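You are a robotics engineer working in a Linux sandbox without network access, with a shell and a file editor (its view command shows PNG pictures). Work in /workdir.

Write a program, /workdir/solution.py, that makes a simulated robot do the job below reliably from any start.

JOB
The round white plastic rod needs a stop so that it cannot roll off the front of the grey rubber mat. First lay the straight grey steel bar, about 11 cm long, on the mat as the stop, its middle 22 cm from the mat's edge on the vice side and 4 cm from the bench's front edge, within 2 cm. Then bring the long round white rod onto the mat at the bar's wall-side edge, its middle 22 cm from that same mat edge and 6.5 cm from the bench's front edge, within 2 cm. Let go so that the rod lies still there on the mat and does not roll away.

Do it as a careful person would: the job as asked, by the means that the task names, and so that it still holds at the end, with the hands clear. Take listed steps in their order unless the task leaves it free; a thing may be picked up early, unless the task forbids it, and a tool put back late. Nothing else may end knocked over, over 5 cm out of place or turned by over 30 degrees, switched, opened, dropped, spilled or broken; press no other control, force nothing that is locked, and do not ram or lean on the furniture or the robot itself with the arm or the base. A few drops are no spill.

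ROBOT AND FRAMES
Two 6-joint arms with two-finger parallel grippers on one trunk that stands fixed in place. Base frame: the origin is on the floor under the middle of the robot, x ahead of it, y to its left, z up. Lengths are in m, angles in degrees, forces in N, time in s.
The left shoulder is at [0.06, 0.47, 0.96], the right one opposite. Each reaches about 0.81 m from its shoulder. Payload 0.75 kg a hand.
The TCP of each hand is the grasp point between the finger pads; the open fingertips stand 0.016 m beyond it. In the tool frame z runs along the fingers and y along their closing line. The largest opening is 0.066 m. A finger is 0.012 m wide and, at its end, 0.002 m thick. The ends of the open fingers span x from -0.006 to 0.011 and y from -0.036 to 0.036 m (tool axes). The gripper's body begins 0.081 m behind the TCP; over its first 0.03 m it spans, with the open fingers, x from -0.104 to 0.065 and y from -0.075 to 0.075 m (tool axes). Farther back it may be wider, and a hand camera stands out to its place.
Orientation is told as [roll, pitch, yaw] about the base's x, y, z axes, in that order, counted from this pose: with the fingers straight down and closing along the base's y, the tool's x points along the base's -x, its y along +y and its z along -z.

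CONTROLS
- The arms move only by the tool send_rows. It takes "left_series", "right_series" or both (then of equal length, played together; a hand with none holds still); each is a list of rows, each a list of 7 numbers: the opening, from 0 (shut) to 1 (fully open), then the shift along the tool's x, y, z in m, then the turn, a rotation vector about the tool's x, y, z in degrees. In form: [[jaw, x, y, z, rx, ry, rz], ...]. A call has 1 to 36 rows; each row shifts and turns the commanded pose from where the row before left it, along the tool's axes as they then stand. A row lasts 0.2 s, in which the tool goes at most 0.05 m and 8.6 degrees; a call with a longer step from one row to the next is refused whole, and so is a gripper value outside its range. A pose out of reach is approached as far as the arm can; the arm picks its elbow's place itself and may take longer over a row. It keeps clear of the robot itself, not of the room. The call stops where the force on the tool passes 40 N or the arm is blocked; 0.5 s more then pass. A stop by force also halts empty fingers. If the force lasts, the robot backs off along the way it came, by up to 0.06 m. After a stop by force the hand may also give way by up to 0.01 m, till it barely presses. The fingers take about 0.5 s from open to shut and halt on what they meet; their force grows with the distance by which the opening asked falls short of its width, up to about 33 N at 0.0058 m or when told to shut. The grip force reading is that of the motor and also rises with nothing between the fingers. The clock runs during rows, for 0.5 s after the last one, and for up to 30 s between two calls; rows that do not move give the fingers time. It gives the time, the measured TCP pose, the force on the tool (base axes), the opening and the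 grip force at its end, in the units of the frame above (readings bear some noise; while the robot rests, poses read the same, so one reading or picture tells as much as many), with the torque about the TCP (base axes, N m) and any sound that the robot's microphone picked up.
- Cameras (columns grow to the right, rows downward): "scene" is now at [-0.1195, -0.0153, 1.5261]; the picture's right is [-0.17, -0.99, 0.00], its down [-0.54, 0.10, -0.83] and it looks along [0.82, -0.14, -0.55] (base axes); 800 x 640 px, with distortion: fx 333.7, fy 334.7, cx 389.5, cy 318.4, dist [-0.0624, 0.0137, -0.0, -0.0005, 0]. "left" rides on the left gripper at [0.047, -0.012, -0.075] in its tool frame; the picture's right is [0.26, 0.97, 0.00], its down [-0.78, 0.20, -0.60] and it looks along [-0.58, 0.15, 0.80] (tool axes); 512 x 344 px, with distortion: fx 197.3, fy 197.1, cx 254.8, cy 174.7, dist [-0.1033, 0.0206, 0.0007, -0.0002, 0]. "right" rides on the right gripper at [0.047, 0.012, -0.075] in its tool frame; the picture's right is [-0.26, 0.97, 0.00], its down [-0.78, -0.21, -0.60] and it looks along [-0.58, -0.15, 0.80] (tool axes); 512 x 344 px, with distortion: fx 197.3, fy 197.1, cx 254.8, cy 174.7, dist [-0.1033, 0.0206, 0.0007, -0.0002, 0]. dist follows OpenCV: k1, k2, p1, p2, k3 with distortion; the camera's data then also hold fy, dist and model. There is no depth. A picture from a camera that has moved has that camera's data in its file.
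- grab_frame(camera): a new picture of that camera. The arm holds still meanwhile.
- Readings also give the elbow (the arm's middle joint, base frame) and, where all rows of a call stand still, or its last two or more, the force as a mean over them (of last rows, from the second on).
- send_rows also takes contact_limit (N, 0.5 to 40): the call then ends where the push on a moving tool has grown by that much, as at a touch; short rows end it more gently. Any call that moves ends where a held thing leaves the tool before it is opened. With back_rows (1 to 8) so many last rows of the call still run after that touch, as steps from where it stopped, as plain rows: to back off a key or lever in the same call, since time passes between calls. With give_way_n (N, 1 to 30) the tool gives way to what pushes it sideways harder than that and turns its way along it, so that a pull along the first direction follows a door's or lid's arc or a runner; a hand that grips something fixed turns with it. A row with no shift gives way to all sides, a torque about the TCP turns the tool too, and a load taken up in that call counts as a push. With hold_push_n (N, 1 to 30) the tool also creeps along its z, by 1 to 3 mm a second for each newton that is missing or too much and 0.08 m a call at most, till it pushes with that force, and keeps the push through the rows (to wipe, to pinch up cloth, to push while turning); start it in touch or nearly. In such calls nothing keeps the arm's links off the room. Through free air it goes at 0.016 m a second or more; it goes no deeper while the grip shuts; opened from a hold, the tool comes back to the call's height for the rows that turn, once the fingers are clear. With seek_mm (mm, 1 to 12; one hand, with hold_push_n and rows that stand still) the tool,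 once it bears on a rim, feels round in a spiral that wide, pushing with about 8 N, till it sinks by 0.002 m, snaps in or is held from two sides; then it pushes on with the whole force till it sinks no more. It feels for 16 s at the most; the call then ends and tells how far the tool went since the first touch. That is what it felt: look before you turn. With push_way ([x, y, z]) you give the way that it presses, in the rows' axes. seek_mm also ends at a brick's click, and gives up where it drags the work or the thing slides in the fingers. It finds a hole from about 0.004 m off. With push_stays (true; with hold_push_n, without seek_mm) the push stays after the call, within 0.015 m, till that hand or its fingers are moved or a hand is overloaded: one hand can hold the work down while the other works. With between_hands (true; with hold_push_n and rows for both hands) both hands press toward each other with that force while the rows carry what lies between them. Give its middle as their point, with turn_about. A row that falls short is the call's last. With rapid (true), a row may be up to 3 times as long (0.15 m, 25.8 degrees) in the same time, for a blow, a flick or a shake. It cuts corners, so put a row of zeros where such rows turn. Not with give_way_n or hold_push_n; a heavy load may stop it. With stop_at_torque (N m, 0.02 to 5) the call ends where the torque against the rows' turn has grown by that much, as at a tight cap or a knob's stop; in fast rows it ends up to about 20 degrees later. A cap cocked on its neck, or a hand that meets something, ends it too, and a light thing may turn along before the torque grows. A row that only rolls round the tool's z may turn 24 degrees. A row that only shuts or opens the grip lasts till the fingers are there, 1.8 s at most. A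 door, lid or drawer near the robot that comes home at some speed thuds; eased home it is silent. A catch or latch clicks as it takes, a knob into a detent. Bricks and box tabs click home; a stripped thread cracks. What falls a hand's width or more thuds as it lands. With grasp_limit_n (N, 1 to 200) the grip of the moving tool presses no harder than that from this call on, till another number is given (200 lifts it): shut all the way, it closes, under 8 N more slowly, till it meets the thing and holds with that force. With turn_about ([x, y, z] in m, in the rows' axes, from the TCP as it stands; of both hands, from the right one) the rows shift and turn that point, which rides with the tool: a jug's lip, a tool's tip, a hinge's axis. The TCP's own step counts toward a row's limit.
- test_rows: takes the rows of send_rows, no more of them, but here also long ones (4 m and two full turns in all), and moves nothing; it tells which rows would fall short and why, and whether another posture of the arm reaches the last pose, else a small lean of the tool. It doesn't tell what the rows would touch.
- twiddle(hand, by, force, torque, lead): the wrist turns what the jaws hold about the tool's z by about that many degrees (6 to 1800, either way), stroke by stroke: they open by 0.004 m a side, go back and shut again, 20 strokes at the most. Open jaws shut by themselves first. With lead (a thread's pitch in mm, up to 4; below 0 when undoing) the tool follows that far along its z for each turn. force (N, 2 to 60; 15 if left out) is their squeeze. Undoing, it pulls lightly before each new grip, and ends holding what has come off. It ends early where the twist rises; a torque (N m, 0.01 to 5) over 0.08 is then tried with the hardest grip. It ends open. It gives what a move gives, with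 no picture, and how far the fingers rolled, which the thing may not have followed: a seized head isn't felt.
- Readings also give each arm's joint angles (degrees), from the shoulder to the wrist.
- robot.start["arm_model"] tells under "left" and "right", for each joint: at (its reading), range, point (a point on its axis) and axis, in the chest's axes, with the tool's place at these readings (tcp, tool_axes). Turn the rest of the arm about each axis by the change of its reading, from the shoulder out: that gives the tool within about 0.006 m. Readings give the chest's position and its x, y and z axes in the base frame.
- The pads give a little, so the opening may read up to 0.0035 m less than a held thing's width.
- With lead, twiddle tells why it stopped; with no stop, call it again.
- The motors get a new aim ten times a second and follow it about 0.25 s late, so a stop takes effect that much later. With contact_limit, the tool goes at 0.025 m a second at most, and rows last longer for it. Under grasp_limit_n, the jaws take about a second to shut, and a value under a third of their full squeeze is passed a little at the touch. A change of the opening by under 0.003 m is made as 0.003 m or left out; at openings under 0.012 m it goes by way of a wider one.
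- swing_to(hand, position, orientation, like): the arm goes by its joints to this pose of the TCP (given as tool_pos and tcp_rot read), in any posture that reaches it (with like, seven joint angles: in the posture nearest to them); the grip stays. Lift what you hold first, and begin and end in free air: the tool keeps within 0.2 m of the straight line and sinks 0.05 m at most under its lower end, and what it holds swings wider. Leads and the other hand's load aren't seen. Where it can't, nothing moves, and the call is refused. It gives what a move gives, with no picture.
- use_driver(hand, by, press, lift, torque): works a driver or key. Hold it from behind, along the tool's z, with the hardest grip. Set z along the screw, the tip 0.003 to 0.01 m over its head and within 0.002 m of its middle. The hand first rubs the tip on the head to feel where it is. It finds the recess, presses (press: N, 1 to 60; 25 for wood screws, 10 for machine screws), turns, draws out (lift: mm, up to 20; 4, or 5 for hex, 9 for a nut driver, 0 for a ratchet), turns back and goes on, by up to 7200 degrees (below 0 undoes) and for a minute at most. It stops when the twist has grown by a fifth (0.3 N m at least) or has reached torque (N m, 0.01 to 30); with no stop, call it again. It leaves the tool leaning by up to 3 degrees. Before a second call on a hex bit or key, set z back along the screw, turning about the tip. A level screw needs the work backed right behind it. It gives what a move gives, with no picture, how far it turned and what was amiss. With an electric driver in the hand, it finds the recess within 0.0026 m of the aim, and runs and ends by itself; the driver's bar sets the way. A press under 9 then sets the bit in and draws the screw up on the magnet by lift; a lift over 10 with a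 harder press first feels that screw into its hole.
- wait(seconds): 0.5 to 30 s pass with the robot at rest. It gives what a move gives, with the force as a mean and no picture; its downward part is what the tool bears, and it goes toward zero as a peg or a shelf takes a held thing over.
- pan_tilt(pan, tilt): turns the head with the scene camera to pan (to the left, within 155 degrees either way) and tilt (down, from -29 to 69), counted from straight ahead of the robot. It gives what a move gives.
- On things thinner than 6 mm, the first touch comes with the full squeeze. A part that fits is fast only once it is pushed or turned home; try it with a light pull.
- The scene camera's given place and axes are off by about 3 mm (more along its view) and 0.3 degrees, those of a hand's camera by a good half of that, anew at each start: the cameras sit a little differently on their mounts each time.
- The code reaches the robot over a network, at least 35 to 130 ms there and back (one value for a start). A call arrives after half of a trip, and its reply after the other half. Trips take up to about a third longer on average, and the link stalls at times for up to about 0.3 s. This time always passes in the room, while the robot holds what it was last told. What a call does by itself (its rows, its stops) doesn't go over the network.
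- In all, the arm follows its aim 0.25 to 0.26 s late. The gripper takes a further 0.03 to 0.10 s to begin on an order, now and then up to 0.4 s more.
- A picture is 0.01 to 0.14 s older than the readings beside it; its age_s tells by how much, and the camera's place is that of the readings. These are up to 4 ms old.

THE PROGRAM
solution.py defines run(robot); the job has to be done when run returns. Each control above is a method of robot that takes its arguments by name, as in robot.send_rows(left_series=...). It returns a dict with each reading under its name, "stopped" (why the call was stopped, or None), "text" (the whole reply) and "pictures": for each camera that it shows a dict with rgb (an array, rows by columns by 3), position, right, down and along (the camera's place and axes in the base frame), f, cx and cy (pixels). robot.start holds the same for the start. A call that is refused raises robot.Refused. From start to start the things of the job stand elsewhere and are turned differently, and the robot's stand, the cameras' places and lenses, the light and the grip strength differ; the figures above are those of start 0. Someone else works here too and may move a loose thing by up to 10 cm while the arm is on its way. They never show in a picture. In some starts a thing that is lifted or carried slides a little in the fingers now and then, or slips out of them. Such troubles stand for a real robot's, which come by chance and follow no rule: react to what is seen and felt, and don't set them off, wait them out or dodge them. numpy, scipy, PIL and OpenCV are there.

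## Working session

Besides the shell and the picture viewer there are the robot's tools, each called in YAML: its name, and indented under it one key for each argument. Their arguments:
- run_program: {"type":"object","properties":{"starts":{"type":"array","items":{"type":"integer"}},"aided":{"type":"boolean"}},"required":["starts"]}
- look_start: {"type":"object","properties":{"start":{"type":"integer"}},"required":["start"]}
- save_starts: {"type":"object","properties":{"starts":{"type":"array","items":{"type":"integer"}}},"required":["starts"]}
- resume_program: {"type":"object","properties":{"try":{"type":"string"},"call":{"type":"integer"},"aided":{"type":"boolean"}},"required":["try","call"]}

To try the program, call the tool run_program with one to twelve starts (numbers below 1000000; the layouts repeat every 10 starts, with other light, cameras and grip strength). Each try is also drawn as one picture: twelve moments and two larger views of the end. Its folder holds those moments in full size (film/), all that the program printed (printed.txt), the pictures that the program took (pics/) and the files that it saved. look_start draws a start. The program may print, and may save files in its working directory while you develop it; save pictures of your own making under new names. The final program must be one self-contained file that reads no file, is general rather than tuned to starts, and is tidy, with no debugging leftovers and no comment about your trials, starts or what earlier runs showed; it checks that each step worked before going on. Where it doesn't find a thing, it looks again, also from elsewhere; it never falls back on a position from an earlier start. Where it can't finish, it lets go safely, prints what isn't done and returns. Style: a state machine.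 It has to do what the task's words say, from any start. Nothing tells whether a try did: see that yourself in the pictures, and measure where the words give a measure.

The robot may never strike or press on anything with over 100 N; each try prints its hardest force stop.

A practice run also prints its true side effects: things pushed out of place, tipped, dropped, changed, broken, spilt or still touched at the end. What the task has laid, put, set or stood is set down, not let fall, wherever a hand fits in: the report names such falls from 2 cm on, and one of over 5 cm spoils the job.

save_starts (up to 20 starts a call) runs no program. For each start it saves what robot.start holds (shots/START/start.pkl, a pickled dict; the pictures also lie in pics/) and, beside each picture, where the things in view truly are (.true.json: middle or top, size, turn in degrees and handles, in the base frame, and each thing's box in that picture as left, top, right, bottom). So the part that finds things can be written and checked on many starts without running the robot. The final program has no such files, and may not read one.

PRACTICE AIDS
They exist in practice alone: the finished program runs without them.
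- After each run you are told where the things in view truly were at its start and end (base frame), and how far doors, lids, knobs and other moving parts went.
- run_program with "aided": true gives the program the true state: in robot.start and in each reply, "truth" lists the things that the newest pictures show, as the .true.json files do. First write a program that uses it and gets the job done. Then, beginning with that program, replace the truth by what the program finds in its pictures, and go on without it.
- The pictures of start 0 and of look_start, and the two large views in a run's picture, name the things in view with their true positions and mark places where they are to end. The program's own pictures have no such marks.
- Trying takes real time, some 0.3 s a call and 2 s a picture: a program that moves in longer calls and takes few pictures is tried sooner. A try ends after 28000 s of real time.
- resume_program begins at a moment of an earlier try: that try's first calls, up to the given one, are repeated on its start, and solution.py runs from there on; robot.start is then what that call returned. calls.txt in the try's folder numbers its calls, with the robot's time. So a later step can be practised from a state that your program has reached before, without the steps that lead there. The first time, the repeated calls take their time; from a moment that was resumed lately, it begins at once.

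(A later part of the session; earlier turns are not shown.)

View /workdir/runs/007_start0/film.png

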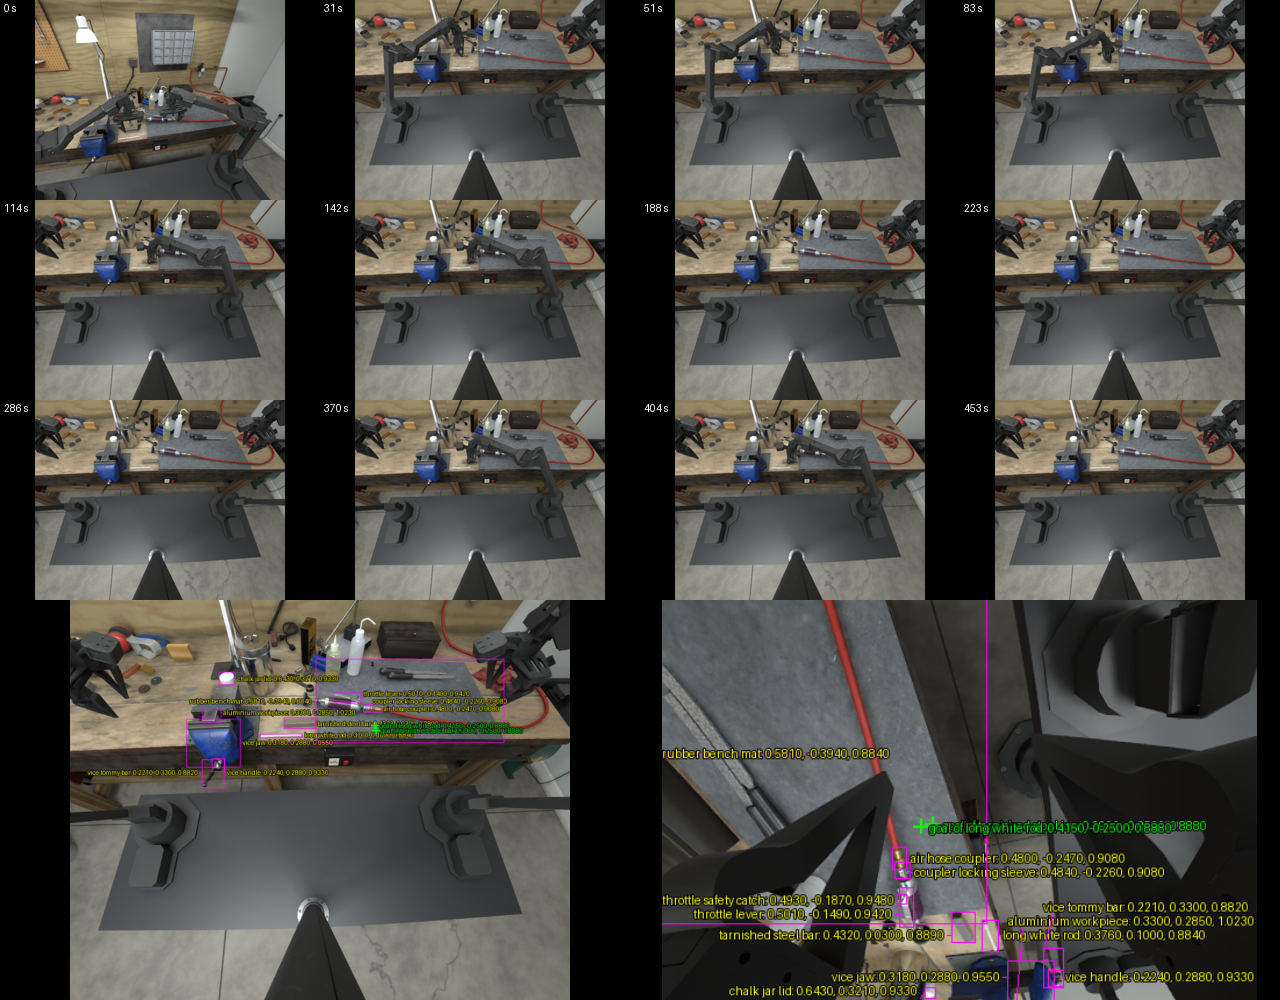

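```bash
cd /workdir && python dev/rep.py runs/007_start0 m q 58 100 | cut -c1-230
```

```text
58   survey [  0.6  -4.0] | bar [ 81.7  67.2] -89.0 s1.43 TRUE [ 82.0  60.0] z889.0 -88.0 | rod [ 28.4 136.4] -89.7 s1.77 TRUE [ 26.0 130.0] z884.0 -90.0
58 PLAN
58   >> steel bar right off 0.00 lean 24 tilt 3 0 to [ 0.04  -0.218]
58 APPROACH
59     r free [ 44.0  14.3 225.7] err [  2.8   1.3  -4.3  -0.5   0.7  -0.1] w66.0 Fz -16.4 dq [ 48.9  59.3 -67.3  13.9 -11.9  50.8] lag [  3.0 -15.3  18.3   0.7 -13.9  -2.8]
60     r free [ 76.0  50.3 100.2] err [ -6.6   4.1  -1.8  -0.6   0.3   0.2] w66.0 Fz 5.9 dq [  0.0   7.1  11.9   0.2 -18.5  -5.0] lag [ -2.4  -7.5   8.2   4.7  -7.9  -3.6]
61   fit bar 0.74 [ -6.1  -6.7   0.3   2.9  -0.3   0.4] at [ 75.6  69.3] -88.7  TRUE [ 82.0  60.0] z889.0 -88.0
62     r free [ 73.3  66.6  52.3] err [ -2.0   0.7   0.3   0.3   0.0   0.3] w66.0 Fz 5.9 dq [  1.2   2.5   4.8   0.8  -8.1  -1.4] lag [  2.1  -3.8   0.7  -0.1  -2.5   2.2]
63   fit bar 0.62 [  2.3   5.6  -1.2   3.2   1.0   0.9] at [ 81.2  67.0] -89.9  TRUE [ 82.0  60.0] z889.0 -88.0
64     r free [ 82.0  61.0  47.0] err [  1.2  -2.7  -5.0  -0.7  -0.7   0.4] w66.0 Fz -4.3 dq [ -0.5   0.6  -0.3  -1.5  -0.1   0.8] lag [ -1.1  -2.8 -10.2   0.3   0.7   2.9]
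65     r free [ 80.9  62.5  47.9] err [  0.1  -1.2  -4.1  -0.4  -0.1   0.2] w66.0 Fz -5.1 dq [ -0.0   0.1  -0.3   0.6   0.2   0.3] lag [ -1.0  -3.1 -13.6   2.2   4.9   5.6]
66   fit bar 0.64 [  2.0  -0.2   0.4   5.2   1.5   0.3] at [ 81.0  65.0] -89.6  TRUE [ 82.0  60.0] z889.0 -88.0
66 GRASP
68     r free [ 80.7  62.0  31.0] err [  0.1   0.4   1.0   0.1   0.2  -0.4] w41.3 Fz 14.9 dq [ -0.2   0.0   3.4   1.0  -3.6  -1.4] lag [ -1.0  -3.8   2.5   1.6  -3.0  -2.3]
69     r STEP [ 80.6  62.0  31.1] err [ -0.0   0.4   3.1   0.2  -0.0  -0.2] w41.4 Fz 9.4 dq [  0.0  -0.1   0.3   0.0  -0.3  -0.3] lag [ -1.1  -0.8   3.4   1.1  -4.0  -4.5]
70     r STEP [ 80.5  62.2  31.1] err [ -0.1   0.6   6.1   0.2  -0.1   0.1] w41.3 Fz 13.4 dq [  0.0   0.0  -0.1   0.0   0.0  -0.3] lag [ -1.2   0.1   7.6   0.8  -8.9  -3.2]
70   >> GRASP: the hand does not come down to the surface
70 RECOVER
71     r free [ 81.8  61.4  59.3] err [  1.3  -0.8  -1.8  -0.2   0.2  -0.2] w40.9 Fz -9.5 dq [ -0.1  -0.3  -4.9  -0.6   5.3   1.6] lag [  0.1 -27.9 -10.5   1.1   2.7   3.9]
71 STOW
72     r free [ 41.5  12.7 230.8] err [  0.7  -1.3   0.8   0.2   0.1  -0.3] w40.9 Fz 1.6 dq [ -0.2 -12.1 -11.6  -0.8  22.9   5.9] lag [  2.1 -22.0 -15.6   0.0   5.3   3.2]
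73     r free [-70.0 -438.0 254.9] err [ -0.1   2.0  -5.1   0.3   1.1   0.2] w66.0 Fz 9.0 dq [-48.7 -56.9  64.6 -13.3  13.9 -51.1] lag [ -3.5  -9.3  -4.4  -3.1   5.6  -3.5]
74 SURVEY
76   survey [  0.6  -3.5] | bar [ 81.8  66.6] -89.0 s1.43 TRUE [ 82.0  60.0] z889.0 -88.0 | rod [ 28.5 135.9] -89.6 s1.76 TRUE [ 26.0 130.0] z884.0 -90.0
76 PLAN
76   >> steel bar right off 0.00 lean 24 tilt 3 0 to [ 0.04  -0.218]
76 APPROACH
77     r free [ 40.1  12.1 232.1] err [ -1.2  -0.8   2.1   0.1   0.1  -0.2] w66.0 Fz -15.9 dq [ 48.9  56.8 -64.7  13.5 -13.5  50.5] lag [  2.0   1.7 -18.9   0.7   5.7   1.1]
78     r free [ 86.1  46.4 102.6] err [  3.5   0.4   0.6   0.2  -0.3   0.2] w66.0 Fz -6.5 dq [ -1.3   9.6   8.4   0.9 -17.4  -6.1] lag [ -0.9  -4.7  -8.0  -0.3  -5.4   0.5]
79   fit bar 0.76 [ -6.9  -7.3   0.8   3.9  -0.2   0.0] at [ 74.9  69.8] -88.3  TRUE [ 82.0  60.0] z889.0 -88.0
80     r free [ 76.3  68.1  55.9] err [  1.7   1.6   3.9   0.7  -0.5  -0.2] w66.0 Fz 6.2 dq [  2.2   2.6   4.3   0.1  -7.6  -0.1] lag [  2.0  -2.7  -2.9  -1.1  -0.2   0.0]
81     r free [ 73.4  65.8  51.8] err [ -1.2  -0.7  -0.2  -0.4  -0.1   0.2] w66.0 Fz 3.2 dq [  0.1   0.0   0.4  -0.3   0.6  -0.1] lag [  0.6  -1.0  -5.7   2.2   4.7   1.0]
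82   fit bar 0.60 [  0.7   6.2  -1.8   3.4  -0.2   0.5] at [ 81.2  69.4] -90.1  TRUE [ 82.0  60.0] z889.0 -88.0
83     r free [ 79.1  64.8  49.9] err [ -1.7  -1.2  -2.1  -0.6  -0.0   0.3] w66.0 Fz -3.4 dq [ -0.3   0.8  -1.1  -0.6   0.2   1.6] lag [ -2.3   0.2 -16.9   0.3   2.7   2.6]
84   fit bar 0.63 [  2.4  -0.6   0.4   4.3   0.7   0.4] at [ 80.6  66.9] -89.7  TRUE [ 82.0  60.0] z889.0 -88.0
84 GRASP
86     r free [ 81.4  63.8  31.5] err [  1.2   0.2   1.5   0.0  -0.1   0.0] w40.9 Fz 0.5 dq [ -0.3  -0.2   4.1   0.9  -4.2  -1.8] lag [ -1.7 -30.7  -0.3   0.4  -3.2   0.0]
87     r free [ 80.5  63.3  31.4] err [  0.3  -0.3   1.4   0.2  -0.3  -0.2] w40.9 Fz -0.1 dq [  0.1  -0.6   1.1   0.0  -0.9   0.0] lag [  2.0 -26.5  -6.4   0.2   2.5  -0.2]
88     r STEP [ 80.9  65.4  31.4] err [  0.7   1.8   3.0   0.0  -0.2   0.2] w40.9 Fz -1.5 dq [  0.1   0.8  -1.6  -0.1   1.0   0.0] lag [  1.1  -3.2  -4.9   1.2  -2.3  -0.3]
89     r STEP [ 81.3  64.5  31.7] err [  1.1   0.9   6.3   0.4  -0.5  -0.0] w41.1 Fz 2.8 dq [ -0.1  -0.6   1.2   0.2  -1.1  -0.2] lag [ -1.7 -22.6  -2.9   1.3   1.7  -0.8]
89   >> GRASP: the hand does not come down to the surface
89 RECOVER
90     r free [ 83.2  65.1  65.3] err [  1.9   0.6   3.6   0.1  -0.2  -0.2] w40.9 Fz -7.9 dq [ -0.1  -0.3  -5.8  -0.8   5.7   1.7] lag [ -1.1 -29.5  -4.9   3.4  -1.9  -0.5]
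90 STOW
91     r free [ 43.9  17.9 232.6] err [  1.6   0.5   2.6   0.7  -0.3  -0.1] w40.9 Fz -10.4 dq [ -0.2 -12.1 -10.7  -0.7  21.4   5.2] lag [  0.5 -24.7  -9.9   1.3   3.7   1.0]
92     r free [-67.4 -438.6 260.8] err [  2.5   1.4   0.8   0.4  -0.2  -0.2] w66.0 Fz 8.4 dq [-49.2 -57.3  64.0 -12.9  15.1 -50.8] lag [ -1.7 -11.2  -2.0  -2.8   5.1  -3.1]
93 SURVEY
95   survey [  0.6  -4.0] | bar [ 81.7  67.2] -89.0 s1.43 TRUE [ 82.0  60.0] z889.0 -88.0 | rod [ 28.4 136.4] -89.7 s1.77 TRUE [ 26.0 130.0] z884.0 -90.0
95 PLAN
95   >> steel bar right off 0.00 lean 24 tilt 3 0 to [ 0.04  -0.218]
95 APPROACH
96     r free [ 40.6  11.3 227.9] err [ -0.6  -1.6  -2.1  -0.8   0.3   0.1] w66.0 Fz -15.7 dq [ 48.9  57.6 -64.7  13.5 -12.6  50.0] lag [  1.8  -1.5  -7.4   2.6  -3.0   0.8]
97     r free [ 81.8  45.8 101.5] err [ -0.8  -0.4  -0.5  -0.1   0.1   0.3] w66.0 Fz 6.6 dq [ -1.0   8.3  10.2   1.2 -18.4  -5.7] lag [ -1.8  -1.2 -10.1   1.6   2.5  -0.3]
98   fit bar 0.69 [ -7.2  -7.0   0.5   3.4  -0.3   0.0] at [ 75.3  70.3] -88.5  TRUE [ 82.0  60.0] z889.0 -88.0
99     r free [ 74.1  65.9  51.2] err [ -0.9  -1.0  -0.8  -0.1   0.3   0.1] w66.0 Fz 7.0 dq [  1.9   3.4   3.3   0.2  -6.8  -0.2] lag [  2.5   0.1  -5.9  -0.4   2.2   2.1]
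100   fit bar 0.62 [  3.1   5.9  -1.4   3.7   0.9   0.8] at [ 81.2  67.3] -89.9  TRUE [ 82.0  60.0] z889.0 -88.0
calls 277 time 452.7
```

View /workdir/pics/m.png

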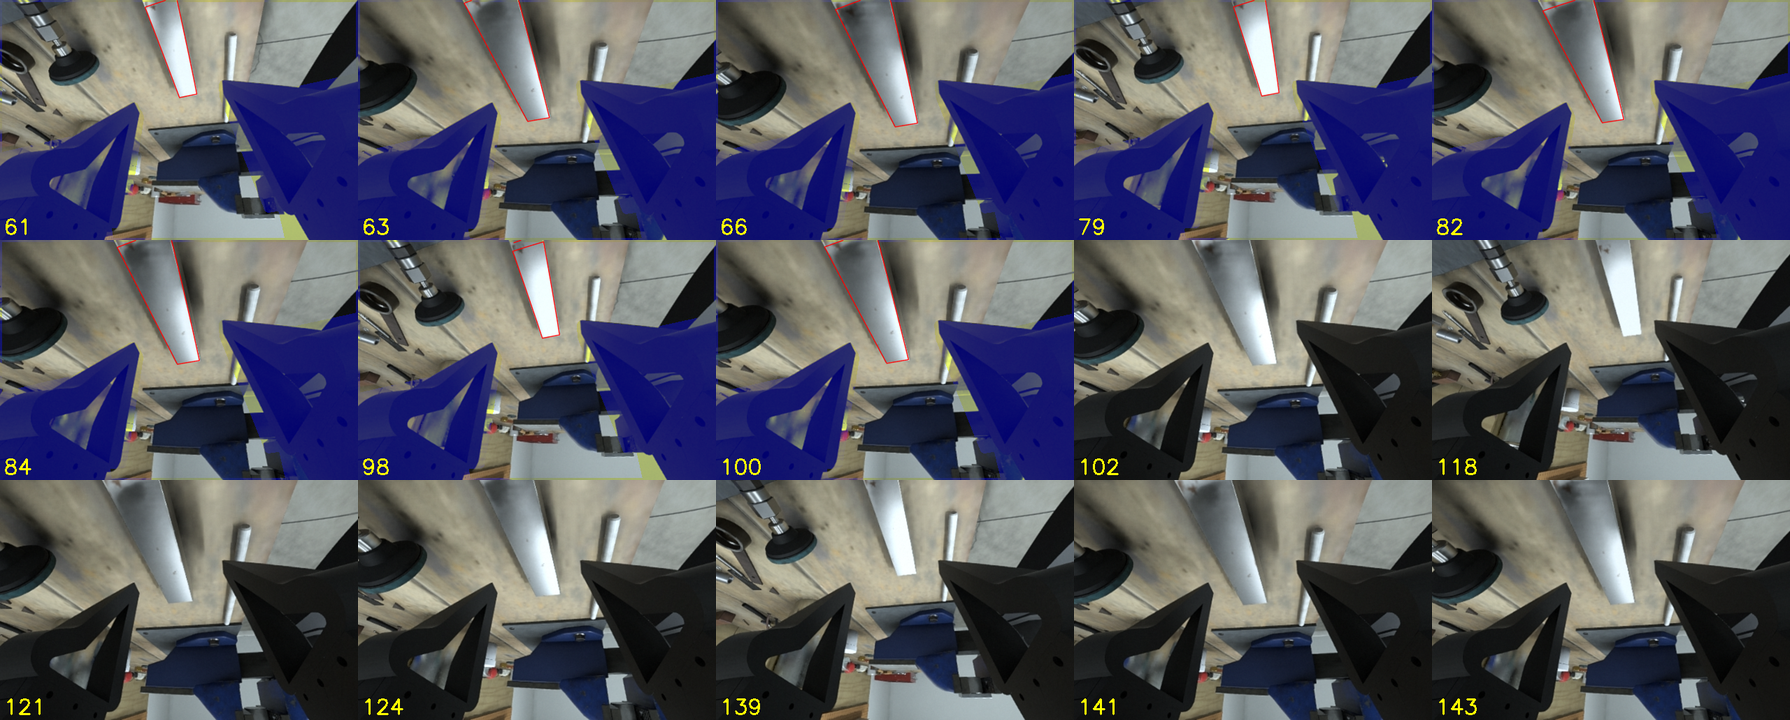

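```bash
cd /workdir && python dev/rep.py runs/007_start4 | cut -c1-200; python dev/rep.py runs/007_start1 | cut -c1-200
```

```text
9   survey [ -0.5   0.0] | bar [126.2 122.2] -90.0 s1.46 TRUE [126.0 118.0] z889.0 -90.0 | rod [ 35.7 119.8] -89.8 s1.65 TRUE [ 33.0 112.0] z884.0 -90.0
9   >> steel bar left off 0.00 lean 20 tilt 0 0 to [ 0.044 -0.119]
12   fit bar 0.67 [ -9.6  -0.9   0.4  -1.4   0.1  -0.4] at [126.6 112.6] -89.6  TRUE [126.0 118.0] z889.0 -90.0
15   fit bar 0.70 [  1.3  -1.2  -0.2  -0.4   0.1  -0.1] at [127.8 113.9] -89.8  TRUE [126.0 118.0] z889.0 -90.0
17   fit bar 0.69 [  0.1   0.1   0.1   0.1  -0.4   0.5] at [127.7 114.0] -89.7  TRUE [126.0 118.0] z889.0 -90.0
52   survey [  1.1  -1.0] | bar [ 47.1 -120.3] -89.8 s1.35 TRUE [ 47.0 -126.0] z897.0 -90.0 | rod [ 35.2 120.0] -89.8 s1.63 TRUE [ 33.0 112.0] z884.0 -90.0
52   >> steel bar right off 0.00 lean 20 tilt 3 0 to [ 0.04  -0.218]
55   fit bar 0.78 [ 14.4  -2.2  -1.7  -3.0  -3.9   0.2] at [ 45.9 -135.6] -91.5  TRUE [ 47.0 -126.0] z897.0 -90.0
57   fit bar 0.19 [-37.9  15.8  -1.3  -4.9  -5.7  -2.3] at [ 62.7 -98.2] -92.8  TRUE [ 91.0 -75.0] z898.0 -90.0
57   >> APPROACH: the hand's camera does not find the steel bar
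63   survey [ -0.5   0.0] | bar [ 97.4 -61.9] -90.7 s1.35 TRUE [ 97.0 -69.0] z897.0 -90.0 | rod [ 35.7 118.7] -89.7 s1.65 TRUE [ 33.0 112.0] z884.0 -90.0
63   >> Not done: laying the steel bar and the white rod (no hand can safely take the steel bar where it lies).
calls 64 time 96.1
9   survey [ -5.7  -9.0] | bar [121.6  79.1] -89.7 s1.38 TRUE [123.0  74.0] z889.0 -90.0 | rod [ 23.9 107.7] -89.6 s1.59 TRUE [ 23.0 100.0] z884.0 -90.0
9   >> steel bar left off 0.00 lean 8 tilt 0 0 to [ 0.04  -0.218]
12   fit bar 0.71 [ -6.1  -9.4   0.7  -0.2   1.0  -0.7] at [125.4  64.1] -89.0  TRUE [123.0  74.0] z889.0 -90.0
14   fit bar 0.68 [  2.2   1.3   0.0   1.4   2.3   0.1] at [124.0  66.3] -88.9  TRUE [123.0  74.0] z889.0 -90.0
16   fit bar 0.70 [  0.4   0.1   0.0   1.2   1.2  -0.4] at [123.9  66.7] -88.9  TRUE [123.0  74.0] z889.0 -90.0
45   survey [ -5.7  -9.0] | bar [ 50.0 -218.7] -89.6 s1.55 TRUE [ 49.0 -226.0] z897.0 -90.0 | rod [ 23.9 107.9] -89.7 s1.58 TRUE [ 23.0 100.0] z884.0 -90.0
45   >> steel bar left off 0.00 lean 0 tilt 0 0 to [ 0.04  -0.218]
48   fit bar 0.69 [ -9.7  -0.9  -0.1   0.5   1.0  -0.7] at [ 45.3 -237.4] -89.7  TRUE [ 49.0 -226.0] z897.0 -90.0
52   fit bar 0.72 [  2.4  -0.5   0.5   0.3  -0.1  -0.2] at [ 45.8 -235.0] -89.2  TRUE [ 49.0 -226.0] z897.0 -90.0
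54   fit bar 0.73 [ -0.2  -0.1   0.0   0.4   0.0  -0.8] at [ 45.9 -235.2] -89.2  TRUE [ 49.0 -226.0] z897.0 -90.0
84   survey [ -5.7  -9.0] | bar [ 39.8 -218.9] -89.7 s1.55 TRUE [ 38.0 -226.0] z897.0 -90.0 | rod [ 24.0 107.9] -89.7 s1.58 TRUE [ 23.0 100.0] z884.0 -90.0
84   >> white rod left off 0.00 lean 0 tilt 0 0 to [ 0.065 -0.218]
87   fit rod 0.70 [ -8.2  -5.8   0.1   2.0   2.6   0.0] at [ 24.0  90.7] -89.6  TRUE [ 23.0 100.0] z884.0 -90.0
89   fit rod 0.71 [ -4.1   1.1   0.6  -1.3   0.1  -0.0] at [ 23.0  86.5] -89.0  TRUE [ 23.0 100.0] z884.0 -90.0
91   fit rod 0.70 [ -6.4   0.0   0.1  -2.1  -0.5   0.0] at [ 23.0  84.3] -88.9  TRUE [ 23.0 100.0] z884.0 -90.0
101   >> GRASP: the left arm was stopped: stopped in row 1 (left hand): the force on the tool passed its limit at 40 N (the readings are from after the stop); the commanded pose is now the measured on
110   survey [  4.3 -14.5] | bar [ 29.7 -213.4] -89.7 s1.42 TRUE [ 38.0 -226.0] z897.0 -90.0 | rod [ 16.5 113.3] -89.8 s1.57 TRUE [ 25.0 100.0] z884.0 -90.0
110   >> steel bar left off 0.00 lean 0 tilt 0 0 to [ 0.04  -0.218]
113   fit bar 0.76 [ -8.8  -0.3   0.3   0.9  -0.0  -0.2] at [ 34.3 -236.7] -89.4  TRUE [ 38.0 -226.0] z897.0 -90.0
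115   fit bar 0.71 [  1.4  -1.2  -0.2   0.2   0.1  -0.4] at [ 35.5 -235.3] -89.6  TRUE [ 38.0 -226.0] z897.0 -90.0
117   fit bar 0.70 [  0.4  -0.0   0.2   0.0   0.2  -0.1] at [ 35.5 -234.9] -89.3  TRUE [ 38.0 -226.0] z897.0 -90.0
151   survey [ -5.7  -9.0] | bar [ 63.3 -219.1] -84.7 s1.54 TRUE [ 62.0 -226.0] z897.0 -85.0 | rod [ 26.4 107.9] -90.0 s1.58 TRUE [ 25.0 100.0] z884.0 -90.0
151   >> steel bar left off 0.00 lean 8 tilt -3 0 to [ 0.04  -0.218]
154   fit bar 0.74 [ -9.3  -0.9   0.2   1.5   0.4  -0.0] at [ 59.3 -237.3] -84.4  TRUE [ 62.0 -226.0] z897.0 -85.0
156   fit bar 0.74 [  2.0  -1.4   0.2   1.0   0.8  -0.2] at [ 60.5 -235.1] -84.3  TRUE [ 62.0 -226.0] z897.0 -85.0
159   fit bar 0.72 [  0.2   0.1  -0.1   1.3   1.0  -0.6] at [ 60.4 -235.0] -84.3  TRUE [ 62.0 -226.0] z897.0 -85.0
186   survey [ -5.8  -9.0] | bar [ 41.9 -218.5] -89.8 s1.54 TRUE [ 41.0 -226.0] z897.0 -90.0 | rod [ 26.6 107.8] -89.8 s1.56 TRUE [ 25.0 100.0] z884.0 -90.0
186   >> white rod left off 0.00 lean 0 tilt 0 0 to [ 0.065 -0.218]
189   fit rod 0.69 [ -8.2  -5.4   0.2   2.1   2.5  -0.0] at [ 26.2  90.5] -89.6  TRUE [ 25.0 100.0] z884.0 -90.0
191   fit rod 0.70 [ -7.1   0.9   0.5  -2.0  -1.2   0.0] at [ 25.4  83.5] -89.1  TRUE [ 25.0 100.0] z884.0 -90.0
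193   fit rod 0.70 [ -4.3   0.1  -0.1  -1.5   0.3  -0.0] at [ 25.3  86.2] -89.1  TRUE [ 25.0 100.0] z884.0 -90.0
202   >> GRASP: the left arm was stopped: stopped in row 1 (left hand): the force on the tool passed its limit at 40 N (the readings are from after the stop); the commanded pose is now the measured on
211   survey [ -5.8  -9.0] | bar [ 41.9 -218.6] -89.8 s1.56 TRUE [ 41.0 -226.0] z897.0 -90.0 | rod [ 35.1 107.3] -89.8 s1.56 TRUE [ 34.0  99.0] z884.0 -90.0
211   >> white rod left off 0.00 lean 0 tilt 0 0 to [ 0.065 -0.218]
214   fit rod 0.70 [ -8.3  -5.3   0.2   1.9   2.6   0.0] at [ 34.7  90.1] -89.6  TRUE [ 34.0  99.0] z884.0 -90.0
216   fit rod 0.69 [ -3.8   0.9   0.4  -1.4   0.7  -0.0] at [ 33.9  86.3] -89.2  TRUE [ 34.0  99.0] z884.0 -90.0
218   fit rod 0.69 [ -5.9  -0.1   0.2  -1.9  -0.6  -0.0] at [ 34.0  84.2] -89.0  TRUE [ 34.0  99.0] z884.0 -90.0
237   fit bar 0.76 [  5.0   6.5  -1.1   0.3   0.4   3.9] at [ 37.5 -232.0] -90.9  TRUE [ 41.0 -226.0] z897.0 -90.0
239   fit bar 0.77 [  9.4  -0.3   0.4   1.5   0.7   0.8] at [ 38.0 -222.6] -90.5  TRUE [ 41.0 -226.0] z897.0 -90.0
254   survey [ -5.7  -9.0] | bar [ 44.1 -218.7] -90.3 s1.35 TRUE [ 41.0 -226.0] z897.0 -90.0 | rod [ 73.2 -217.0] -90.3 s1.63 TRUE [ 70.0 -226.0] z892.0 -91.0
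257   fit bar 0.63 [ -9.2   1.7   0.2   1.6   0.2   0.2] at [ 36.6 -236.8] -90.1  TRUE [ 41.0 -226.0] z897.0 -90.0
257   fit rod 0.81 [  0.5  -0.2  -1.0   3.4   3.4  -0.0] at [ 65.9 -234.7] -91.3  TRUE [ 70.0 -226.0] z892.0 -91.0
259   fit bar 0.68 [  1.5  -0.8   0.3  -0.2  -0.4  -0.7] at [ 37.4 -235.3] -89.8  TRUE [ 41.0 -226.0] z897.0 -90.0
259   fit rod 0.79 [ -6.3  -0.6   1.3  -0.5   0.2  -0.0] at [ 67.1 -239.5] -89.9  TRUE [ 70.0 -226.0] z892.0 -91.0
273   fit bar 0.65 [  0.8   0.0  -0.1  -0.3   0.4   0.2] at [ 37.4 -234.5] -89.8  TRUE [ 41.0 -226.0] z897.0 -90.0
273   fit rod 0.80 [  0.3  11.9  -0.6   0.5   0.4  -0.0] at [ 55.3 -238.4] -90.5  TRUE [ 59.0 -226.0] z892.0 -91.0
275   fit bar 0.65 [ -0.3   0.0  -0.1  -0.0   0.0   0.1] at [ 37.4 -234.8] -90.0  TRUE [ 41.0 -226.0] z897.0 -90.0
275   fit rod 0.80 [ -0.3  -0.0   0.1   0.5   0.1   0.0] at [ 55.2 -238.9] -90.4  TRUE [ 59.0 -226.0] z892.0 -91.0
280   survey [ -5.8  -9.0] | bar [ 42.0 -218.3] -89.5 s1.47 TRUE [ 41.0 -226.0] z897.0 -90.0 | rod [ 59.8 -216.6] -89.5 s0.00 TRUE [ 59.0 -226.0] z892.0 -91.0
280   >> Done: the bar lies on the mat as the stop, and the rod lies still at its wall side.
calls 281 time 380.8
```

```bash
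cd /workdir && python dev/rep.py runs/007_start1 m q 16 45 | cut -c1-230; python dev/rep.py runs/007_start1 m q 91 104 | cut -c1-230;  python dev/rep.py runs/007_start1 m q 117 147 | cut -c1-230
```

```text
16   fit bar 0.70 [  0.4   0.1   0.0   1.2   1.2  -0.4] at [123.9  66.7] -88.9  TRUE [123.0  74.0] z889.0 -90.0
16 GRASP
18     l free [124.2  67.3  30.8] err [  0.3  -0.5   1.1   0.1  -0.1  -0.1] w40.9 Fz 6.6 dq [  0.2   1.4   1.9  -0.0  -3.6  -0.3] lag [  0.4  -1.8   3.3   0.3  -4.3  -2.9]
19     l STEP [123.5  67.1  27.2] err [ -0.4  -0.7  -0.6  -0.1  -0.0  -0.2] w40.9 Fz 6.1 dq [ -0.1   0.3   0.4   0.3  -0.6  -0.4] lag [ -1.2  -1.9   2.1  -0.0  -3.1  -0.8]
20     l STEP [123.2  68.1  23.7] err [ -0.7   0.3  -1.1  -0.1  -0.1  -0.2] w40.9 Fz 6.1 dq [ -0.1   0.2   0.5   0.1  -0.8  -0.3] lag [  0.2  -1.1  -0.2  -0.6  -0.8   1.8]
21     l STEP [126.5  67.2  24.5] err [  2.6  -0.6   2.7  -0.2  -0.8   0.3] w40.9 Fz 0.6 dq [  0.1   0.1  -0.2   0.0  -0.6   0.5] lag [  0.4   1.1  -9.8  -0.7  -0.3   1.0]
22     l STEP [122.9  67.4  18.4] err [ -1.0  -0.4  -0.4  -0.1  -0.2  -0.4] w40.9 Fz 4.1 dq [  0.0   0.4   0.8   0.1  -0.5  -0.8] lag [  0.0   0.3  -0.6  -1.4  -0.9   1.4]
23     l STEP [127.6  67.4  18.5] err [  3.7  -0.4   2.7   0.0  -0.9   0.1] w40.9 Fz -0.4 dq [  0.0   0.3  -0.5  -0.2  -0.6   0.5] lag [ -0.1  -0.2  -7.7   0.7  -0.5   1.0]
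24     l STEP [128.0  67.8  17.8] err [  4.1   0.0   5.0  -0.2  -1.5   0.1] w40.9 Fz 19.4 dq [ -0.1  -0.2   0.5   0.2  -0.9  -0.4] lag [  0.1   4.9   4.6   1.1   2.8  -2.4]
25 CARRY
26     l free [127.0  67.6  40.4] err [  0.8   0.0  -4.3   0.1   0.7  -0.2] w24.8 Fz -13.5 dq [ -0.0  -1.5  -2.9  -0.4   5.0   0.7] lag [  0.6 -27.2  -8.0  -1.6   0.9   5.3]
27     l free [ 79.8  67.3  43.5] err [ -1.3  -0.0  -1.2   0.3  -0.1   0.5] w24.8 Fz -5.2 dq [  1.6  -8.1   9.7  -0.4  -1.6   2.1] lag [ -2.0 -20.9  -1.2   2.8  -0.1  -3.1]
28     l free [ 82.8  -3.5  41.4] err [  1.2   3.4  -3.3   0.1   0.4   0.0] w24.8 Fz -5.5 dq [ 11.3   4.3  -4.9  -0.0  -0.4  10.9] lag [  4.3  -6.6  -8.5  -2.7   0.4   5.1]
29     l free [ 81.8 -82.5  45.6] err [ -0.2  -1.5   0.9   0.0  -0.3   0.2] w24.8 Fz -5.8 dq [ 11.3   5.2  -7.9  -1.2   0.6  12.2] lag [  1.3  -5.8  -8.4  -0.5   2.7  -0.9]
30     l free [ 63.2 -155.5  43.7] err [ -0.8  -0.4  -1.0   0.2   0.0  -0.1] w24.8 Fz -7.0 dq [ 10.0   5.5  -7.6  -1.0   1.3  10.3] lag [ -0.5  -7.2  -8.9   2.4   2.8  -2.0]
31     l free [ 45.9 -229.0  45.7] err [ -0.1   0.3   1.0   0.1   0.2  -0.1] w24.8 Fz -6.8 dq [  8.3   7.4 -11.7  -0.9   3.6   8.9] lag [  0.1  -8.0  -6.4   2.7  -1.6   0.0]
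31 LINE_UP
32 SET_DOWN
33     l free [ 46.0 -231.6  38.1] err [ -0.0   0.6  -0.6   0.3   0.3  -0.2] w24.8 Fz 1.6 dq [  0.2   1.0  -0.1  -0.0  -0.7   0.2] lag [  0.9 -10.3   1.4   3.1  -4.4   2.1]
34     l STEP [ 46.7 -232.5  35.7] err [  0.7  -0.3   0.6  -0.2   0.2   0.2] w24.8 Fz 2.4 dq [ -0.1   0.1   0.4   0.3  -1.0   0.1] lag [  2.4 -11.0   3.5   0.5  -5.5   3.1]
35     l STEP [ 46.5 -232.1  33.2] err [  0.5   0.1   1.1  -0.1  -0.0   0.3] w24.8 Fz 1.7 dq [  0.1   0.0   0.4  -0.2  -0.5   0.3] lag [  1.5  -9.4   2.2   2.4  -5.1   0.6]
36     l STEP [ 45.4 -231.8  29.3] err [ -0.6   0.4   0.2  -0.4  -0.0  -0.1] w24.8 Fz 1.5 dq [ -0.0  -0.0   0.9   0.3  -1.0  -0.6] lag [  1.7  -7.2  -3.6  -0.7   0.4   0.7]
37     l STEP [ 44.4 -232.5  29.3] err [ -1.6  -0.3   3.2  -0.3  -0.1   0.4] w24.8 Fz -2.1 dq [  0.2  -0.0   0.0  -0.3  -0.1   0.8] lag [ -0.7  -4.8  -9.0   2.2   1.0  -3.2]
38     l STEP [ 46.9 -234.0  27.5] err [  0.9  -1.8   4.4  -0.6  -0.5  -0.1] w24.8 Fz -2.8 dq [ -0.1   0.4  -0.2  -0.0  -0.6  -0.7] lag [ -1.2  -6.3  -7.3   2.5  -2.6  -1.9]
38 RELEASE
40     l free [ 49.6 -236.7  63.4] err [  0.6  -2.0   4.0  -0.6  -0.4   0.3] w36.9 Fz -7.2 dq [  0.1  -2.1  -3.4  -0.2   4.7   0.9] lag [  0.1 -25.3  -3.9   3.3   0.4  -1.2]
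40 STOW
41     l free [ 49.2 -235.6 233.3] err [ -0.4   1.1   3.3  -0.6  -0.3  -0.6] w36.9 Fz -14.0 dq [ -0.2   0.3 -33.3  -0.1  32.3   2.2] lag [  1.6  -4.1  -7.9   0.0   4.0   6.4]
42     l free [-19.3 146.4 259.1] err [  0.6  -3.6  -0.8  -0.0   0.1  -0.0] w65.7 Fz 6.1 dq [-50.0 -45.7  48.2  -5.4   6.5 -51.8] lag [ -9.9 -13.7   0.9  -0.0   4.9 -12.3]
43 SURVEY
45   survey [ -5.7  -9.0] | bar [ 50.0 -218.7] -89.6 s1.55 TRUE [ 49.0 -226.0] z897.0 -90.0 | rod [ 23.9 107.9] -89.7 s1.58 TRUE [ 23.0 100.0] z884.0 -90.0
45 PLAN
45   >> steel bar left off 0.00 lean 0 tilt 0 0 to [ 0.04  -0.218]
45 APPROACH
calls 281 time 380.8
91   fit rod 0.70 [ -6.4   0.0   0.1  -2.1  -0.5   0.0] at [ 23.0  84.3] -88.9  TRUE [ 23.0 100.0] z884.0 -90.0
91 GRASP
93     l free [ 23.4  89.6  30.4] err [  0.5  -1.0   1.4  -0.0   0.2   0.3] w23.9 Fz 6.7 dq [  0.0   2.4   2.1   0.0  -4.4   0.0] lag [ -0.9  -1.2   2.8  -1.6  -4.1  -2.6]
94     l free [ 22.6  90.3  29.0] err [ -0.3  -0.3   0.0  -0.0   0.2  -0.2] w23.9 Fz 0.7 dq [ -0.1  -0.0   0.3  -0.0  -0.3  -0.6] lag [ -1.4 -14.0   3.8  -1.6  -6.1  -0.5]
95     l STEP [ 22.7  90.7  25.3] err [ -0.2   0.1  -0.7   0.1  -0.4   0.3] w23.9 Fz 7.3 dq [  0.1   0.1   0.8  -0.3  -1.4   0.7] lag [ -2.3   0.6   0.3   1.3  -0.8  -2.9]
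96     l STEP [ 25.2  89.8  23.5] err [  2.3  -0.8   0.5  -0.3  -0.7   0.3] w23.9 Fz 6.6 dq [ -0.2   0.4  -0.1   0.4  -0.8  -0.4] lag [ -1.2  -0.3   0.9  -0.2   0.4  -2.1]
97     l STEP [ 22.2  91.3  20.1] err [ -0.7   0.7   0.1  -0.1   0.1   0.3] w23.9 Fz 3.2 dq [ -0.2   0.3   0.4   0.0   0.1  -0.2] lag [  0.5  -0.1   2.8  -0.2  -0.4  -0.4]
98     l STEP [ 23.2  90.2  15.8] err [  0.3  -0.4  -1.2  -0.2  -0.3  -0.0] w23.9 Fz 9.2 dq [  0.2   0.5   0.5   0.0  -1.4  -0.1] lag [  2.8  -1.3   1.1  -0.2   0.1   0.9]
99     l STEP [ 23.4  90.3  15.6] err [  0.5  -0.3   1.6  -0.2  -0.4  -0.0] w23.6 Fz 10.4 dq [ -0.0  -0.0   0.1  -0.0  -0.1   0.0] lag [  3.0   2.4   0.6   0.1   1.5   0.8]
100     l STEP [ 24.7  90.6  15.7] err [  1.8  -0.0   4.7  -0.1  -1.2  -0.0] w24.8 Fz 28.5 dq [  0.1  -0.3   0.3  -0.4  -0.8   0.3] lag [  2.1   8.8   3.7   3.6  -4.2  -2.1]
101   >> GRASP: the left arm was stopped: stopped in row 1 (left hand): the force on the tool passed its limit at 40 N (the readings are from after the stop); the commanded pose is now the measured one
101 RECOVER
102     l STEP [ 23.7  89.8  15.9] err [  2.3   0.0   3.2  -0.1  -0.9   0.0] w6.8 Fz 11.3 dq [ -0.0  -0.2   0.2  -0.2  -0.9   0.1] lag [  0.2   4.4   5.1   1.5  -4.0  -0.7]
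103     l STEP [ 24.5  90.0  15.9] err [  3.1   0.2   6.2  -0.2  -1.5   0.0] w6.8 Fz 21.4 dq [ -0.0  -0.2   0.3  -0.1  -0.6  -0.0] lag [  0.7  10.6   5.3   2.1  -4.3  -0.6]
calls 281 time 380.8
117   fit bar 0.70 [  0.4  -0.0   0.2   0.0   0.2  -0.1] at [ 35.5 -234.9] -89.3  TRUE [ 38.0 -226.0] z897.0 -90.0
117 GRASP
119     l free [ 34.7 -235.0  40.0] err [ -0.8  -0.1   3.0  -0.2  -0.2  -0.0] w41.5 Fz 5.9 dq [  0.1   0.5   2.4  -0.1  -3.0   0.5] lag [  0.9  -1.3  -0.5  -0.1  -2.1   1.2]
120     l free [ 37.4 -235.5  38.0] err [  1.9  -0.6   1.0  -0.1  -0.1   0.2] w41.5 Fz -1.2 dq [ -0.2   0.6  -0.6   0.0   0.1   0.1] lag [ -0.0  -2.9  -6.7  -0.4  -3.3   0.7]
121     l free [ 36.0 -236.2  40.1] err [  0.5  -1.3   3.1  -0.2  -0.1   0.2] w41.5 Fz -1.8 dq [  0.2  -0.2  -0.1   0.1   0.2   0.1] lag [  1.6 -26.6   4.7  -1.0  -5.7  -0.8]
122     l free [ 34.9 -235.6  37.9] err [ -0.6  -0.7   0.9  -0.2  -0.1  -0.1] w41.5 Fz 0.1 dq [  0.1  -0.1   0.6   0.0  -0.5  -0.2] lag [  1.0 -25.7   4.0  -1.0  -4.3  -1.9]
123     l STEP [ 34.6 -235.0  32.4] err [ -0.9  -0.1  -2.5   0.3   0.2  -0.0] w41.5 Fz 2.3 dq [  0.0   0.6   0.1  -0.0  -0.1   0.0] lag [ -1.0  -6.0   4.2  -0.6  -4.9  -2.0]
124     l STEP [ 34.6 -234.5  33.5] err [ -0.9   0.4   1.6  -0.1  -0.1  -0.1] w41.5 Fz 0.1 dq [ -0.0  -0.5   0.6  -0.0  -0.6  -0.0] lag [ -0.7 -23.1   1.6  -0.4  -3.9  -1.8]
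125     l STEP [ 35.1 -235.2  28.3] err [ -0.4  -0.3  -0.6  -0.1  -0.1  -0.1] w41.5 Fz 4.8 dq [ -0.0   0.5   0.3  -0.0  -0.7   0.0] lag [ -0.7  -2.5  -0.9  -0.4  -1.4  -1.8]
126     l STEP [ 34.9 -234.7  25.5] err [ -0.6   0.2  -0.4  -0.1  -0.1  -0.2] w41.5 Fz 6.0 dq [ -0.0   0.1   0.4   0.0  -0.5  -0.1] lag [ -0.6  -1.4   0.7  -0.4  -1.1  -0.6]
127     l STEP [ 35.1 -234.7  25.5] err [ -0.4   0.2   2.6  -0.2  -0.1  -0.2] w41.8 Fz 9.7 dq [ -0.0  -0.0   0.1   0.1  -0.1  -0.1] lag [ -0.1   0.9   0.1  -1.0  -4.8  -0.0]
128     l STEP [ 35.1 -234.7  25.5] err [ -0.4   0.2   5.6  -0.3  -0.2  -0.1] w41.5 Fz 14.0 dq [  0.0  -0.1   0.2  -0.0  -0.2   0.0] lag [ -0.2   3.7   4.3  -0.8  -7.6   2.5]
129 CARRY
130     l free [ 31.3 -232.0  39.4] err [ -0.3   3.4  -5.0   0.9   0.1   0.3] w24.8 Fz -13.7 dq [ -0.0  -0.9  -1.4  -0.5   3.0   0.4] lag [ -2.5 -28.9 -12.6   0.3   2.8  -1.1]
131     l free [ 34.0 -235.4  46.4] err [  2.4   0.0   2.0   0.2  -0.2   0.4] w24.8 Fz -13.1 dq [ -0.1  -0.1  -1.3   0.2   0.6  -0.0] lag [ -1.6 -31.0  -5.5   2.1  -3.4  -5.5]
132     l free [ 56.5 -232.5  38.3] err [ -3.6   0.5  -6.1   0.4   0.6  -0.2] w24.8 Fz -6.9 dq [ -2.4   3.2  -3.7   0.2   1.3   1.9] lag [ -2.1  -6.2 -12.5   0.3   5.3   1.5]
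132 LINE_UP
133 SET_DOWN
134     l free [ 64.6 -238.4  38.5] err [  4.2  -2.4   0.1  -0.4  -0.4   0.1] w24.8 Fz -1.9 dq [ -0.2   1.0  -1.8  -0.4  -0.6   0.2] lag [ -0.3 -11.5  -3.7  -1.4  -2.5   1.7]
135     l free [ 57.9 -233.0  36.0] err [ -2.5   3.0  -2.4   0.8   0.6   0.1] w24.8 Fz -6.1 dq [  0.2  -0.4   1.3   0.1   0.8   0.2] lag [  1.3 -32.5   0.3  -2.0  -0.6  -0.2]
136     l free [ 59.3 -235.5  37.2] err [ -1.1   0.5  -1.2   0.2  -0.1  -0.8] w24.8 Fz -10.3 dq [  0.1  -0.1  -0.0  -0.1  -0.8  -0.8] lag [  0.2 -31.9  -9.2  -0.7  -0.7   0.5]
137     l free [ 61.5 -237.0  40.3] err [  1.1  -1.0   1.9  -0.5  -0.1  -0.1] w24.8 Fz -8.0 dq [ -0.3  -0.1  -0.5   0.4  -0.0   0.4] lag [ -1.0 -10.1  -7.8   0.2   1.3   4.1]
138     l STEP [ 60.1 -235.5  37.7] err [ -0.3   0.5   0.4   0.1   0.0   0.4] w24.8 Fz 1.5 dq [  0.1   0.1   0.3  -0.2   0.1   0.7] lag [  1.2  -9.3  -0.2  -0.9   0.1  -0.3]
139     l STEP [ 60.0 -235.5  36.9] err [ -0.4   0.5   2.6   0.0  -0.2   0.3] w24.8 Fz 1.8 dq [  0.1  -0.1   0.3  -0.1  -0.4  -0.0] lag [  0.6  -6.7  -0.3   0.3  -2.5  -3.8]
140     l STEP [ 60.4 -235.7  32.7] err [  0.0   0.3   1.4   0.2   0.1   0.3] w24.8 Fz 0.7 dq [ -0.1   0.5  -0.1   0.2  -0.1  -0.1] lag [ -0.9 -10.4   3.6   0.4  -5.9  -2.6]
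141     l STEP [ 59.8 -235.5  29.4] err [ -0.6   0.5   1.1   0.2   0.1   0.3] w24.8 Fz 0.6 dq [  0.0   0.1   0.5  -0.0  -0.6   0.0] lag [ -1.3  -9.5   1.5   0.4  -4.7  -3.0]
142     l STEP [ 60.0 -235.7  26.1] err [ -0.4   0.3   0.8   0.0   0.0   0.3] w24.8 Fz 2.0 dq [ -0.0   0.1   0.5   0.0  -0.8  -0.0] lag [ -1.2  -8.7  -0.5   0.2  -1.3  -2.8]
143     l STEP [ 60.1 -235.2  25.4] err [ -0.3   0.8   3.1  -0.1  -0.1   0.3] w24.8 Fz 12.1 dq [ -0.0  -0.1   0.3  -0.0  -0.4  -0.0] lag [ -0.8  -5.7  -0.9   0.5  -2.4  -2.6]
144     l STEP [ 60.1 -235.3  25.4] err [ -0.3   0.7   6.1  -0.2  -0.1   0.3] w24.8 Fz 13.4 dq [ -0.0  -0.0   0.1   0.1  -0.1  -0.0] lag [ -0.7  -3.4   1.2  -0.0  -6.0  -2.3]
144 RELEASE
146     l free [ 62.3 -236.1  61.1] err [ -1.1  -1.0   5.3  -0.4  -0.1  -0.1] w36.9 Fz -8.4 dq [  0.1  -2.0  -3.6   0.1   5.2  -0.0] lag [  0.5 -27.2  -5.5   0.8  -1.9  -1.4]
146 STOW
147     l free [ 57.6 -230.0 235.1] err [ -0.9   1.3   5.1  -0.7  -0.6   0.1] w36.9 Fz -16.0 dq [ -0.0   2.7 -38.6  -0.0  34.9   0.1] lag [  0.5   0.9 -14.1   0.8   5.2  -1.9]
calls 281 time 380.8
```

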